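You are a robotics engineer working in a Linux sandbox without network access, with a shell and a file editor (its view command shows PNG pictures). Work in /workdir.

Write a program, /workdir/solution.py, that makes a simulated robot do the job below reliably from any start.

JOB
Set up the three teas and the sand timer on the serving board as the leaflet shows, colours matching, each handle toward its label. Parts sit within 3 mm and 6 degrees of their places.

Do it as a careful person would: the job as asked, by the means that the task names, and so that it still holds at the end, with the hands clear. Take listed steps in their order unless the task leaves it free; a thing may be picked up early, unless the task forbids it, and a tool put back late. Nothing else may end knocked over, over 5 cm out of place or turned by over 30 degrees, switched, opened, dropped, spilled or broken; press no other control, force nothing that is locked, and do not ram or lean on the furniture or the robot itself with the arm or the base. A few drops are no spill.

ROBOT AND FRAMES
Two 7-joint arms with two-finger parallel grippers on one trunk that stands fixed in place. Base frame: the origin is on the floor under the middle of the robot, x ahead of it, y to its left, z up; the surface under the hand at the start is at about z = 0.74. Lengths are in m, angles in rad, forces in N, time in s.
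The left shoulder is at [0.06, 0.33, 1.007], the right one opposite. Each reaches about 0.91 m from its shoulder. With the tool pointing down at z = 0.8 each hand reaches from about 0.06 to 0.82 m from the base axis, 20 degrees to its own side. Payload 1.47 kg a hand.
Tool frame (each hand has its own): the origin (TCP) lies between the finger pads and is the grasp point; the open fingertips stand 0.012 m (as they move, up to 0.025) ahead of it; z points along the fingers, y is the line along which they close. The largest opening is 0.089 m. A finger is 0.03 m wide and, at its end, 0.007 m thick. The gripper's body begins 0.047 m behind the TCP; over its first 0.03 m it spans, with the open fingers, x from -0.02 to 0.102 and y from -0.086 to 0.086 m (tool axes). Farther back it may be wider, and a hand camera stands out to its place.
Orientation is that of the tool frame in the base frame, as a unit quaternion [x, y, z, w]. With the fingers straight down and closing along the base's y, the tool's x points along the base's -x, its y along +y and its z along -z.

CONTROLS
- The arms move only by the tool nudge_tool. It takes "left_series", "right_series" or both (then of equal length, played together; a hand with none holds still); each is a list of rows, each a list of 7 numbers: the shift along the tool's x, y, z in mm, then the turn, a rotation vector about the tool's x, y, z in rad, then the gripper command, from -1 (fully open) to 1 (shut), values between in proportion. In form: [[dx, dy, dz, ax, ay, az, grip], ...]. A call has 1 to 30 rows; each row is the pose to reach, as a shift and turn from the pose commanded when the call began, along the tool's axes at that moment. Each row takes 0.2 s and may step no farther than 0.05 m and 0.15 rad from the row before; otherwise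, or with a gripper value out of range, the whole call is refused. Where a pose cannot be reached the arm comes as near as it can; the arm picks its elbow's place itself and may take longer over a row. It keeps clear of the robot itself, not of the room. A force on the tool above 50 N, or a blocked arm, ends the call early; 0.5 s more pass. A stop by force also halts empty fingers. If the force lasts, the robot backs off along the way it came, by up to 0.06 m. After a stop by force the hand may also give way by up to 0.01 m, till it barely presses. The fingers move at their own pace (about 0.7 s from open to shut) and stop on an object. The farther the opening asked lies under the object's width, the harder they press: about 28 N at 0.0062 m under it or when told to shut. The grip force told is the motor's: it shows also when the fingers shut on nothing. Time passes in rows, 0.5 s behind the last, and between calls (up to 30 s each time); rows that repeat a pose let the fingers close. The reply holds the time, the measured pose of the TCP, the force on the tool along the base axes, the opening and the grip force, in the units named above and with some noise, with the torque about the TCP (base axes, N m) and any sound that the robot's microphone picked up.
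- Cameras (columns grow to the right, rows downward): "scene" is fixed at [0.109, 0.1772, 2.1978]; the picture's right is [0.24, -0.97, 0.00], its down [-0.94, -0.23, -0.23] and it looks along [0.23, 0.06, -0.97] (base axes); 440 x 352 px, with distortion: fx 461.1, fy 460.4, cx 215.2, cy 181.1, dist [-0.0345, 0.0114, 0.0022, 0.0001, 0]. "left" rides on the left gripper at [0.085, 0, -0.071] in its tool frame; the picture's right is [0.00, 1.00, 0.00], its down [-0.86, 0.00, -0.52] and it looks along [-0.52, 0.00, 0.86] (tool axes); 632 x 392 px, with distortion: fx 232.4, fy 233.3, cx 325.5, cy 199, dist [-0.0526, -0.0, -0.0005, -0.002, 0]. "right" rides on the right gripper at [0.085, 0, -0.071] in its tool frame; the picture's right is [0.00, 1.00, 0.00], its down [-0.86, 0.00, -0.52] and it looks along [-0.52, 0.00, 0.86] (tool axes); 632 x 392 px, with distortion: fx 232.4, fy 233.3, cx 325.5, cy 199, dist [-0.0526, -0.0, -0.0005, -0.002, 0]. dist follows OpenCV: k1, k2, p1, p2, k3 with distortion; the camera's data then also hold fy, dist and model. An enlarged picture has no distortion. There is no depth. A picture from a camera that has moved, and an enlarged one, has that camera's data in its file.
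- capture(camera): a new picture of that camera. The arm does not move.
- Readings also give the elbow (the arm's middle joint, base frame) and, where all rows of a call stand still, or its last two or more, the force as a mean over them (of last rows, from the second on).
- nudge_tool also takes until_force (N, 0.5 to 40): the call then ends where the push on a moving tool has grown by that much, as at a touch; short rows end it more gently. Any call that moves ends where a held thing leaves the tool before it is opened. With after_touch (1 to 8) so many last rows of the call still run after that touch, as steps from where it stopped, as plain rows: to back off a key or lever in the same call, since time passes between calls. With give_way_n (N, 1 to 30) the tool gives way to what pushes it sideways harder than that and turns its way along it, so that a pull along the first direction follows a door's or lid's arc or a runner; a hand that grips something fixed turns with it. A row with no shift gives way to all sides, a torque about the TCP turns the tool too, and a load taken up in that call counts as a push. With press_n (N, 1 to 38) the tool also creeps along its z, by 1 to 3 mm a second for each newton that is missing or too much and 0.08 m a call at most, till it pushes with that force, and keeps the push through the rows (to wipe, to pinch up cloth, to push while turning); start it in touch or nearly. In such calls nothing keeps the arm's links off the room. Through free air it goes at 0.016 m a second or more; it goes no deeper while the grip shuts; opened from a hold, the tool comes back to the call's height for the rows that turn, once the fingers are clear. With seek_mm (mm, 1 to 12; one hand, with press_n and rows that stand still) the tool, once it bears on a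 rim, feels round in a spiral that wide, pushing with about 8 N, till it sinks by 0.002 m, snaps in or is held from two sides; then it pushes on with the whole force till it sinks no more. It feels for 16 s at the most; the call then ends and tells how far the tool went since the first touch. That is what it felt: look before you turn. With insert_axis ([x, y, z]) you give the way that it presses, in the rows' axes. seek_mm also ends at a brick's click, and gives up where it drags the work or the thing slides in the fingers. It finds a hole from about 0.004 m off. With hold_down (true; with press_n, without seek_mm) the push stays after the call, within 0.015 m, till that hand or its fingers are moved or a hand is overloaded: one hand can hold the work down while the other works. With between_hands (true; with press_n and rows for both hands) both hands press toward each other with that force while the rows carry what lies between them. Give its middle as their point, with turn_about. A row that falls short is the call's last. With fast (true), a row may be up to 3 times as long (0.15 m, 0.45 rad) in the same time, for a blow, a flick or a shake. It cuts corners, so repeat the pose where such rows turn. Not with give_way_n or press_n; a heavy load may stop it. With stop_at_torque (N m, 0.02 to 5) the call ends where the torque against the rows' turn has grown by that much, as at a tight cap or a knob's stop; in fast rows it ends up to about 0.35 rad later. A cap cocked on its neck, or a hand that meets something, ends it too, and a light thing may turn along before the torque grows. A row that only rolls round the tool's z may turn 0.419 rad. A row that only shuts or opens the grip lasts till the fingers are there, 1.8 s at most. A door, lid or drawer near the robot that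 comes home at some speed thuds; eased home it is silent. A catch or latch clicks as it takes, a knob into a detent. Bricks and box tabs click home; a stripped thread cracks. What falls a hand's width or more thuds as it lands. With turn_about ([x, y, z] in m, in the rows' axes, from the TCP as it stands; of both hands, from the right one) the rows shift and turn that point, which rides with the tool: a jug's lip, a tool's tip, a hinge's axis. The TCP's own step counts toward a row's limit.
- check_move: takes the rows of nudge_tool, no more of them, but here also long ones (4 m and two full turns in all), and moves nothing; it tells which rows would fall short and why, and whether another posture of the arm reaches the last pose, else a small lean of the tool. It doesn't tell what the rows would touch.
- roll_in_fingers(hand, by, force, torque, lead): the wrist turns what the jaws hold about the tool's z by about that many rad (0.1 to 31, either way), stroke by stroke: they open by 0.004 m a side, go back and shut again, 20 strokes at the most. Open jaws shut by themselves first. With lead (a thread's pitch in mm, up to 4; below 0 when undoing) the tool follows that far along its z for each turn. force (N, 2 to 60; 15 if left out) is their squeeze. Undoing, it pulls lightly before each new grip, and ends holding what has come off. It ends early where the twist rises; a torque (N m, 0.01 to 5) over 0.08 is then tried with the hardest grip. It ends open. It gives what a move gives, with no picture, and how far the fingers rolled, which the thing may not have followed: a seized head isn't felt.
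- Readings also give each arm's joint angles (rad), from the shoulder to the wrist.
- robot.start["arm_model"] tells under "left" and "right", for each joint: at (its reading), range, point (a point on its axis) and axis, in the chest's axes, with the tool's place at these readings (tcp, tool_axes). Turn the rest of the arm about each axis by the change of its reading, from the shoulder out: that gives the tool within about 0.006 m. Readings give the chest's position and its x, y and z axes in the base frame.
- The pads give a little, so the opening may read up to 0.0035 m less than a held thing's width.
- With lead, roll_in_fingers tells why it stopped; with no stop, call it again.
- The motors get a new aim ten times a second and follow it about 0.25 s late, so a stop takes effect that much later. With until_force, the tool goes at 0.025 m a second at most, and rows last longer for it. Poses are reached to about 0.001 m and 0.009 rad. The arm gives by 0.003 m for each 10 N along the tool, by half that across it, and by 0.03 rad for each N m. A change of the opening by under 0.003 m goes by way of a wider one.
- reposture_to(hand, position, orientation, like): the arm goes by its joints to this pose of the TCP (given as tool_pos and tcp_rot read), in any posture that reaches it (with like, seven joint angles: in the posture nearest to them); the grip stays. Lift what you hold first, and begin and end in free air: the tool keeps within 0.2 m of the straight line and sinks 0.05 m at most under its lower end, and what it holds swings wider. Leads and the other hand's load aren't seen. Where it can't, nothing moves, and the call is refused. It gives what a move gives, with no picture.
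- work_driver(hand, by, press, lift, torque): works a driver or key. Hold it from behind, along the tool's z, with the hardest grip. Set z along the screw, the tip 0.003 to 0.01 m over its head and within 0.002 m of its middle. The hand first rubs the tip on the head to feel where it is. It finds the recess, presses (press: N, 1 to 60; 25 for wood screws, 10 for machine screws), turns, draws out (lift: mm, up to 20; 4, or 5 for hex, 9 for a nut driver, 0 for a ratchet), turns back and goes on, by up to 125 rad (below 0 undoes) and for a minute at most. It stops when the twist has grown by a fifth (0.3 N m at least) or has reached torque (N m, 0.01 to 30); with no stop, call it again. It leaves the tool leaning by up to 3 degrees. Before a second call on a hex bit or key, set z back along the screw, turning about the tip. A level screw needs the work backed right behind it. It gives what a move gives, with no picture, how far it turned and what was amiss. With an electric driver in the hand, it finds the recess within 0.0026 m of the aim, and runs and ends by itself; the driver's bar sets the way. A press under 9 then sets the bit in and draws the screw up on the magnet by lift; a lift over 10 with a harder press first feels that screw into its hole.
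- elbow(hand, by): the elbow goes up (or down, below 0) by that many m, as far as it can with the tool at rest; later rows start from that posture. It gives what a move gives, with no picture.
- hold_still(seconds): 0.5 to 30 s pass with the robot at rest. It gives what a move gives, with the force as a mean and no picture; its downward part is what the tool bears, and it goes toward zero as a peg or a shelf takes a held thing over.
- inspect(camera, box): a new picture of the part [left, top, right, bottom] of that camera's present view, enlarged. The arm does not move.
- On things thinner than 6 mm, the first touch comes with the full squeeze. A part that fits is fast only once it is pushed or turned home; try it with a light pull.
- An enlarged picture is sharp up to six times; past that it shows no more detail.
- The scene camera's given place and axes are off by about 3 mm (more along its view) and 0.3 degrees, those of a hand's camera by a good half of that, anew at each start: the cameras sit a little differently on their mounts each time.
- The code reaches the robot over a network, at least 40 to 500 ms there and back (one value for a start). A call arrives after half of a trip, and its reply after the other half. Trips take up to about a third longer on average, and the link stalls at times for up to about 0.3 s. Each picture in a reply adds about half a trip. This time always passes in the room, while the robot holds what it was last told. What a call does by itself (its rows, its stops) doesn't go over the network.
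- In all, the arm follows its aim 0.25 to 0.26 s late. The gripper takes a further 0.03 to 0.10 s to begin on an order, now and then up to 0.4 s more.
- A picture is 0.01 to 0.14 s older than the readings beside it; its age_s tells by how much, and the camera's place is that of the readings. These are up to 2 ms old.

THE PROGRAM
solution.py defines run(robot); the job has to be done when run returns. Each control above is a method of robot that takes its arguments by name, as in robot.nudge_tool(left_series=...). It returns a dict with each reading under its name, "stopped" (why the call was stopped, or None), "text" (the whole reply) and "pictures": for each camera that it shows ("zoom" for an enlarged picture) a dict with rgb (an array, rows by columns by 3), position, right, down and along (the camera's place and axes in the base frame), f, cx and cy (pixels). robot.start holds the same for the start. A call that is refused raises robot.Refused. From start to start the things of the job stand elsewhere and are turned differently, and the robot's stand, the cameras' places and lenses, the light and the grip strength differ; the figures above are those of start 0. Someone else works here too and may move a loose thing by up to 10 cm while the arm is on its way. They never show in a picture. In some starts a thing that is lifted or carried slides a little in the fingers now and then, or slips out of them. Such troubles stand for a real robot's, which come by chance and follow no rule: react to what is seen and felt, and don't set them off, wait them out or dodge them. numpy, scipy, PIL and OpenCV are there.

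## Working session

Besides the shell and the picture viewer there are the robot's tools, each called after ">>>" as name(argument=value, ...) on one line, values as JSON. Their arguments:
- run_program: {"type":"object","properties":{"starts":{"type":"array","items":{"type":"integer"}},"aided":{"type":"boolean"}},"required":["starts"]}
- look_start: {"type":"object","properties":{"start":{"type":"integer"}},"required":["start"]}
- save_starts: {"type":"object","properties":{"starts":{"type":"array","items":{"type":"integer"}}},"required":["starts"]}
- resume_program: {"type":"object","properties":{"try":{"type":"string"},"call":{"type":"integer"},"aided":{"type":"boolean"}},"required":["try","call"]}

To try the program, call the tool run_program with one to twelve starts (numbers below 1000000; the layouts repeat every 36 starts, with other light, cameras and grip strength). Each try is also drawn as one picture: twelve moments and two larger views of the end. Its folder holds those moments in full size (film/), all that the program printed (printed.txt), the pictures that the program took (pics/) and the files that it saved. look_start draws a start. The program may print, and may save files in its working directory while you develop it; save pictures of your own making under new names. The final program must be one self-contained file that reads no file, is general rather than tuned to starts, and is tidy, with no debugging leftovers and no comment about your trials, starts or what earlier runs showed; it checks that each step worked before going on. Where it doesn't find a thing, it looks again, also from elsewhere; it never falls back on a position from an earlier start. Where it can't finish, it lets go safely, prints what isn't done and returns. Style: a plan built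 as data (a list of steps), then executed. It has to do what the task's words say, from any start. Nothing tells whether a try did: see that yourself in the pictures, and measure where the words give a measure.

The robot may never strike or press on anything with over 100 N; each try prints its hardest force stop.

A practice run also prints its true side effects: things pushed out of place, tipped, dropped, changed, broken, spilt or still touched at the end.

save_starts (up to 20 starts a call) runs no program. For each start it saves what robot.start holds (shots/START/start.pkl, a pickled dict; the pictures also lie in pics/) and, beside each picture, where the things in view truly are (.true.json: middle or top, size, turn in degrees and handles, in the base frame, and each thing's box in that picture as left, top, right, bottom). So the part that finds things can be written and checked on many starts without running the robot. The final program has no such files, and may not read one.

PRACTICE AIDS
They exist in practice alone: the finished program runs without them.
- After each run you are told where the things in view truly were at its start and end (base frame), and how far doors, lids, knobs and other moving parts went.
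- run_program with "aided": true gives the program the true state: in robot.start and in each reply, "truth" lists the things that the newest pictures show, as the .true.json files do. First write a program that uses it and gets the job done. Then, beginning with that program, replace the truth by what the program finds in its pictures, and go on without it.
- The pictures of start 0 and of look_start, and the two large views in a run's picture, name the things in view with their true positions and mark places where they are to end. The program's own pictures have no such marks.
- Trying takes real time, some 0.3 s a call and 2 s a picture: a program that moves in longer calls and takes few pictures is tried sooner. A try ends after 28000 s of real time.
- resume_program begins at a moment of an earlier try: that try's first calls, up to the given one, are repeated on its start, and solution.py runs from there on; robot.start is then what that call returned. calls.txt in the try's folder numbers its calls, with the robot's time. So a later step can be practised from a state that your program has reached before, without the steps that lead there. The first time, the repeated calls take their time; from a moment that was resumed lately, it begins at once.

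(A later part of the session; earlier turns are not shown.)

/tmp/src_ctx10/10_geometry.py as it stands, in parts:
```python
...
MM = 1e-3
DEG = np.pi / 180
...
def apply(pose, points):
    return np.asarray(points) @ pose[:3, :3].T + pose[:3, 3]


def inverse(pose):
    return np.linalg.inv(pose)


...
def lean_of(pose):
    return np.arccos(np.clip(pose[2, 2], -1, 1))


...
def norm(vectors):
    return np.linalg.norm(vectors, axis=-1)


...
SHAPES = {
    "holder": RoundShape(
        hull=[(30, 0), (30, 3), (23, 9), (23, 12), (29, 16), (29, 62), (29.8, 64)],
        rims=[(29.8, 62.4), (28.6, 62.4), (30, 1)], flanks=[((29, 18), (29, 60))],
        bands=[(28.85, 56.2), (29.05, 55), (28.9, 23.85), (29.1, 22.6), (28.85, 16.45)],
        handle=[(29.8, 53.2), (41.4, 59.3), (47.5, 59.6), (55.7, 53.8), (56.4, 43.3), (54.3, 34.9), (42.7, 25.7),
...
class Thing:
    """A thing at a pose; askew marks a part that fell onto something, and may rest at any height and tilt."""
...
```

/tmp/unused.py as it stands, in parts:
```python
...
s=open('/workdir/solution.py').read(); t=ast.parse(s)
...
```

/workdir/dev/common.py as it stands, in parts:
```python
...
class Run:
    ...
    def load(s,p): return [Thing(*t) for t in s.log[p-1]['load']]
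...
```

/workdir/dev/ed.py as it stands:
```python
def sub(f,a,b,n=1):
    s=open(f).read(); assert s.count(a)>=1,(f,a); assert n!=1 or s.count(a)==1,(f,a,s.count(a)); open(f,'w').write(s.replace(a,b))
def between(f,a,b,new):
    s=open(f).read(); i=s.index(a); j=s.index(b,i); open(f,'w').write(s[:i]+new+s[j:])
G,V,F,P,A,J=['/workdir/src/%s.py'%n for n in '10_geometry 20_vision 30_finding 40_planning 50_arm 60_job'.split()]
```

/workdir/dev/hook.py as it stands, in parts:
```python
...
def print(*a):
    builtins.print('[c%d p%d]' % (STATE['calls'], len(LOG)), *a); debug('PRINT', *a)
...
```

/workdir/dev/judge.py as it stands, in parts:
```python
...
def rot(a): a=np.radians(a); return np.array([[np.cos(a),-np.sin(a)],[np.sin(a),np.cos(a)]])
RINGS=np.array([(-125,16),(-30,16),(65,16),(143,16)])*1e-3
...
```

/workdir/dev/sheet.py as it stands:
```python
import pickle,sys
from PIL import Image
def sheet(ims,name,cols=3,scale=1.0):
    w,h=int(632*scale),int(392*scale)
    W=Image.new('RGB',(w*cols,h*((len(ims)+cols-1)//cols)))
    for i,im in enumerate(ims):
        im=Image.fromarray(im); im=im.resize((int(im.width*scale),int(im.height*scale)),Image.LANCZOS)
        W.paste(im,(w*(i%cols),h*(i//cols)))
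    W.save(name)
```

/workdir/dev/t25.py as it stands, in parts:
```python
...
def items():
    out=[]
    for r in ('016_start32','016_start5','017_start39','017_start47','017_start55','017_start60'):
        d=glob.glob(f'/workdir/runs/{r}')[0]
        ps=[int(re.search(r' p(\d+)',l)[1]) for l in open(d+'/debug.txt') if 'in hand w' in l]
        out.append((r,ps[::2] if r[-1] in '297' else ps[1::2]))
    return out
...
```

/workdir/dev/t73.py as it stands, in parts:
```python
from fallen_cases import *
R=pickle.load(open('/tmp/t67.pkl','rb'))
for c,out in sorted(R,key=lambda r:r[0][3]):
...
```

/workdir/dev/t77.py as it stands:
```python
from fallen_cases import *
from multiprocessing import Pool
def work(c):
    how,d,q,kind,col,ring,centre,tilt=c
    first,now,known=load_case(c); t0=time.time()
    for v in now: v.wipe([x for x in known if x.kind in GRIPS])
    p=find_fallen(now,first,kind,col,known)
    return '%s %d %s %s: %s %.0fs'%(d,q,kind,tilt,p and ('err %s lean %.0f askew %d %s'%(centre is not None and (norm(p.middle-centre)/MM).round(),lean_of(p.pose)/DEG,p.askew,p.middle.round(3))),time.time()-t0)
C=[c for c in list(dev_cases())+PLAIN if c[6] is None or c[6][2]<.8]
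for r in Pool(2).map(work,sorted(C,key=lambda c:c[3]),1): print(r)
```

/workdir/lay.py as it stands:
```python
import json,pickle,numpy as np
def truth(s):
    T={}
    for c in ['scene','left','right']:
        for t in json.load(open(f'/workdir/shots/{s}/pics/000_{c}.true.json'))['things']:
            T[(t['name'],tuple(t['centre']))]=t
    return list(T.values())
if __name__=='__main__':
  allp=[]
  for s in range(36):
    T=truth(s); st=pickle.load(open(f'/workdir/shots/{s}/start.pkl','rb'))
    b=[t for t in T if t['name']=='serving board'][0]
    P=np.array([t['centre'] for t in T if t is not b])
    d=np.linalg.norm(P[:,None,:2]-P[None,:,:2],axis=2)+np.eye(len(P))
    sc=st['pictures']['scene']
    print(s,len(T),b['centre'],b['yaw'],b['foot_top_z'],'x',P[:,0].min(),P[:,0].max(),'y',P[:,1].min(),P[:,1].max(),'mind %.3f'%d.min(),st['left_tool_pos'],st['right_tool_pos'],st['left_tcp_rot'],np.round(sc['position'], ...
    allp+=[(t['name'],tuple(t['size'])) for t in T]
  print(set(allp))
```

```bash
cd /workdir && md5sum solution.py && diff -r /tmp/src_ctx10 src | head -150; ls dev/e80.py dev/t77.py; ps aux | grep -c "t77"; ps aux | grep python | head
```

```text
cb21033bbecb6cf2a3b5525e19c9b980  solution.py
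diff -r /tmp/src_ctx10/20_vision.py src/20_vision.py
127,133c127,129
<     def wipe(self, things, earlier=None):
<         """Wipes out the edges of some things, and those that an earlier picture from the same place had too."""
<         old = np.zeros_like(self.strength)
<         if earlier:
<             corners = [view.project(circle(0.2, TABLE_Z, 4, self.eye)[:, :3]) for view in (earlier, self)]
<             clear = earlier.strength * (earlier.strength > earlier.noise)
<             old = cv2.warpPerspective(clear, cv2.getPerspectiveTransform(*np.float32(corners)), self.size)
---
>     def wipe(self, things):
>         """Wipes out the edges of some things."""
>         covered = np.zeros_like(self.kept)
136,137c132,142
<             old[rows, columns] = np.inf
<         self.keep(maximum_filter(old, 5) <= 0.7 * self.strength)
---
>             covered[rows, columns] = True
>         self.keep(~maximum_filter(covered, 5))
> 
>     def since(self, earlier):
>         """The same view with those edges wiped out that an earlier picture from the same place had too."""
>         corners = [view.project(circle(0.2, TABLE_Z, 4, self.eye)[:, :3]) for view in (earlier, self)]
>         clear = earlier.strength * (earlier.strength > earlier.noise)
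>         old = cv2.warpPerspective(clear, cv2.getPerspectiveTransform(*np.float32(corners)), self.size)
>         view = copy.copy(self)
>         view.keep(maximum_filter(old, 5) <= 0.7 * self.strength)
>         return view
diff -r /tmp/src_ctx10/30_finding.py src/30_finding.py
208,210c208,210
< def find_fallen(chart, kind, colour, known):
<     """A part that lies on its side or stands on the board, from views in which all other edges are wiped out."""
<     terrain, guesses = Terrain(known), []
---
> def fallen_guesses(chart, kind, colour, known):
>     """The likeliest rough poses of a fallen part, no more than a few of them at any one place."""
>     terrain, guesses, chosen = Terrain(known), [], []
218d217
<     tried, fits = [], []
220,227c219,234
<         if len(tried) == 20 or sum(norm(guess.middle - other.middle) < 0.04 for other in tried) >= 10:
<             continue
<         tried.append(guess)
<         views = best_views(chart.views, guess)
<         part, score = fit_fallen(views, guess, known)
<         debug('      cand', part.middle, 'lean %.0f score %.2f' % (lean_of(part.pose) / DEG, score), part.askew, level=2)  #DBG
<         if score > 0.3 and (colour is None or part_colour(views, part) == colour):
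<             fits.append((score - 0.04 * part.askew, oriented(views, part)))
---
>         if sum(norm(guess.middle - other.middle) < 0.04 for other in chosen) < 12:
>             chosen.append(guess)
>     return chosen[:40]
> 
> 
> def find_fallen(views, earlier, kind, colour, known):
>     """A part that lies on its side or stands on the board: where the views show its outline and earlier ones didn't."""
>     chart, fits = Chart([view.since(old) for view, old in zip(views, earlier)], TABLE_AREA), []
>     for guess in fallen_guesses(chart, kind, colour, known):
>         near = best_views(chart.views, guess)
>         part, _ = fit_fallen(near, guess, known)
>         now, before = (match(best_views(series, part), part, known) for series in (views, earlier))
>         shown = sum(Outline(view, part, known).share for view in near)
>         debug('      cand', part.middle, 'lean %.0f gain %.2f' % (lean_of(part.pose) / DEG, now - before), part.askew, level=2)  #DBG
>         if now - before > 0.3 and shown > 1 and (colour is None or part_colour(near, part) == colour):
>             fits.append((now - before - 0.04 * part.askew, oriented(near, part)))
diff -r /tmp/src_ctx10/60_job.py src/60_job.py
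254,256c254,256
<             for view, earlier in zip(views, self.first_views):
<                 view.wipe(self.parts(), earlier)
<             if part := part or find_fallen(Chart(views, TABLE_AREA), step.kind, step.colour, self.things):
---
>             for view in views:
>                 view.wipe(self.parts())
>             if part := part or find_fallen(views, self.first_views, step.kind, step.colour, self.things):
455a456
>             self.things.remove(transfer.part)
dev/e80.py
dev/t77.py
1
agent    24669  0.0  0.0   4320  2656 ?        S    09:27   0:00 grep python
```

```bash
cd /workdir/dev && sed -i 's/^for r in Pool(2).map(work,sorted(C,key=lambda c:c\[3\]),1): print(r)/for r in Pool(2).imap(work,sorted(C,key=lambda c:c[3]),1): print(r,flush=True)/' t77.py && (OMP_NUM_THREADS=1 nohup python t77.py > /tmp/t77.out 2>&1 &) ; sleep 240; cat /tmp/t77.out; free -m
```

```text
021_start63 69 glass 88: err 0.0 lean 88 askew 0 [ 0.49  -0.085  0.767] 23s
021_start63 81 glass 88: err 1.0 lean 88 askew 0 [ 0.625 -0.052  0.767] 24s
021_start78 69 glass 88: err 2.0 lean 87 askew 1 [ 0.787 -0.029  0.768] 27s
024_start42 53 glass 88: err 4.0 lean 88 askew 0 [ 0.676 -0.373  0.767] 21s
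025_start45 67 glass 88: err 1.0 lean 88 askew 0 [ 0.505 -0.025  0.767] 23s
025_start45 84 glass 88: err 1.0 lean 88 askew 0 [ 0.529 -0.087  0.767] 21s
025_start45 101 glass 88: err 0.0 lean 88 askew 0 [ 0.41  -0.161  0.767] 26s
025_start46 55 glass 88: err 0.0 lean 88 askew 0 [ 0.406 -0.112  0.767] 25s
028_start42 65 glass 88: err 3.0 lean 88 askew 0 [0.482 0.37  0.767] 28s
030_start66 64 glass 88: err 1.0 lean 88 askew 0 [0.446 0.373 0.767] 26s
030_start69 68 glass 88: err 1.0 lean 88 askew 0 [0.618 0.209 0.767] 27s
030_start71 61 glass 88: err 1.0 lean 88 askew 0 [0.491 0.143 0.767] 24s
026_start109 313 glass 88: err False lean 88 askew 0 [0.704 0.216 0.767] 25s
021_start62 36 holder 0: err 16.0 lean 1 askew 1 [0.595 0.169 0.79 ] 5s
021_start63 48 holder 16: err 16.0 lean 17 askew 1 [0.596 0.129 0.791] 4s
021_start64 43 holder 0: err 15.0 lean 0 askew 1 [0.61  0.151 0.789] 5s
021_start65 59 holder 3: err 15.0 lean 6 askew 1 [0.566 0.016 0.792] 6s
021_start72 29 holder 0: err 16.0 lean 1 askew 1 [0.569 0.393 0.791] 6s
021_start73 29 holder 2: err 16.0 lean 3 askew 1 [0.629 0.309 0.789] 5s
021_start78 43 holder 3: err 14.0 lean 3 askew 1 [0.673 0.162 0.789] 6s
021_start89 54 holder 0: err 16.0 lean 2 askew 1 [0.686 0.077 0.791] 5s
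021_start63 194 lid 150: err 2.0 lean 152 askew 1 [0.608 0.231 0.766] 27s
025_start44 131 lid 141: err 1.0 lean 143 askew 1 [0.626 0.015 0.766] 28s
               total        used        free      shared  buff/cache   available
Mem:            3987         776        3010          13         474        3210
Swap:              0           0           0
```

```bash
while pgrep -f t77.py >/dev/null; do sleep 5; done; tail -n +24 /tmp/t77.out
```

```text
025_start45 149 lid 141: err 1.0 lean 143 askew 1 [0.565 0.193 0.766] 26s
030_start66 113 lid 141: err 1.0 lean 141 askew 0 [0.309 0.313 0.754] 20s
030_start69 289 lid 0: err 1144.0 lean 141 askew 0 [0.958 0.49  0.754] 26s
030_start71 116 lid 141: err 1.0 lean 141 askew 0 [0.371 0.417 0.754] 20s
021_start73 221 strainer 79: err 1.0 lean 79 askew 1 [0.774 0.297 0.765] 23s
021_start89 148 strainer 78: err 1.0 lean 78 askew 0 [0.571 0.323 0.766] 23s
025_start40 72 strainer 78: err 0.0 lean 78 askew 0 [ 0.392 -0.132  0.766] 19s
025_start46 108 strainer 78: err 1.0 lean 78 askew 1 [0.564 0.071 0.778] 18s
030_start69 108 strainer 78: None 18s
021_start62 337 timer 93: err 1.0 lean 90 askew 1 [ 0.547 -0.017  0.77 ] 31s
021_start63 271 timer 90: err 2.0 lean 90 askew 1 [0.523 0.142 0.766] 30s
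021_start64 201 timer 90: err 1.0 lean 90 askew 0 [0.399 0.054 0.756] 27s
021_start65 274 timer 90: err 2.0 lean 91 askew 1 [ 0.505 -0.013  0.766] 33s
021_start72 264 timer 0: err 1.0 lean 1 askew 1 [0.611 0.08  0.797] 34s
021_start78 251 timer 90: err 436.0 lean 90 askew 0 [ 0.543 -0.147  0.756] 31s
025_start40 131 timer 90: err 0.0 lean 90 askew 0 [0.458 0.011 0.756] 25s
025_start40 144 timer 90: err 1.0 lean 90 askew 0 [0.425 0.099 0.756] 25s
025_start41 139 timer 90: err 1.0 lean 90 askew 0 [0.471 0.082 0.756] 30s
025_start44 196 timer 86: err 89.0 lean 17 askew 1 [0.609 0.009 0.79 ] 36s
025_start45 274 timer 90: err 0.0 lean 90 askew 0 [0.368 0.304 0.756] 25s
025_start48 151 timer 90: err 0.0 lean 90 askew 0 [ 0.42  -0.006  0.756] 29s
028_start42 140 timer 90: err 1.0 lean 90 askew 0 [0.474 0.382 0.756] 28s
030_start42 120 timer 90: err 1.0 lean 90 askew 0 [0.442 0.211 0.756] 29s
030_start42 132 timer 90: err 1.0 lean 90 askew 0 [0.441 0.211 0.756] 27s
033_start130 719 timer 90: err 1.0 lean 92 askew 1 [0.566 0.201 0.769] 36s
031_start116 647 timer 90: err False lean 95 askew 1 [ 0.679 -0.01   0.771] 37s
```

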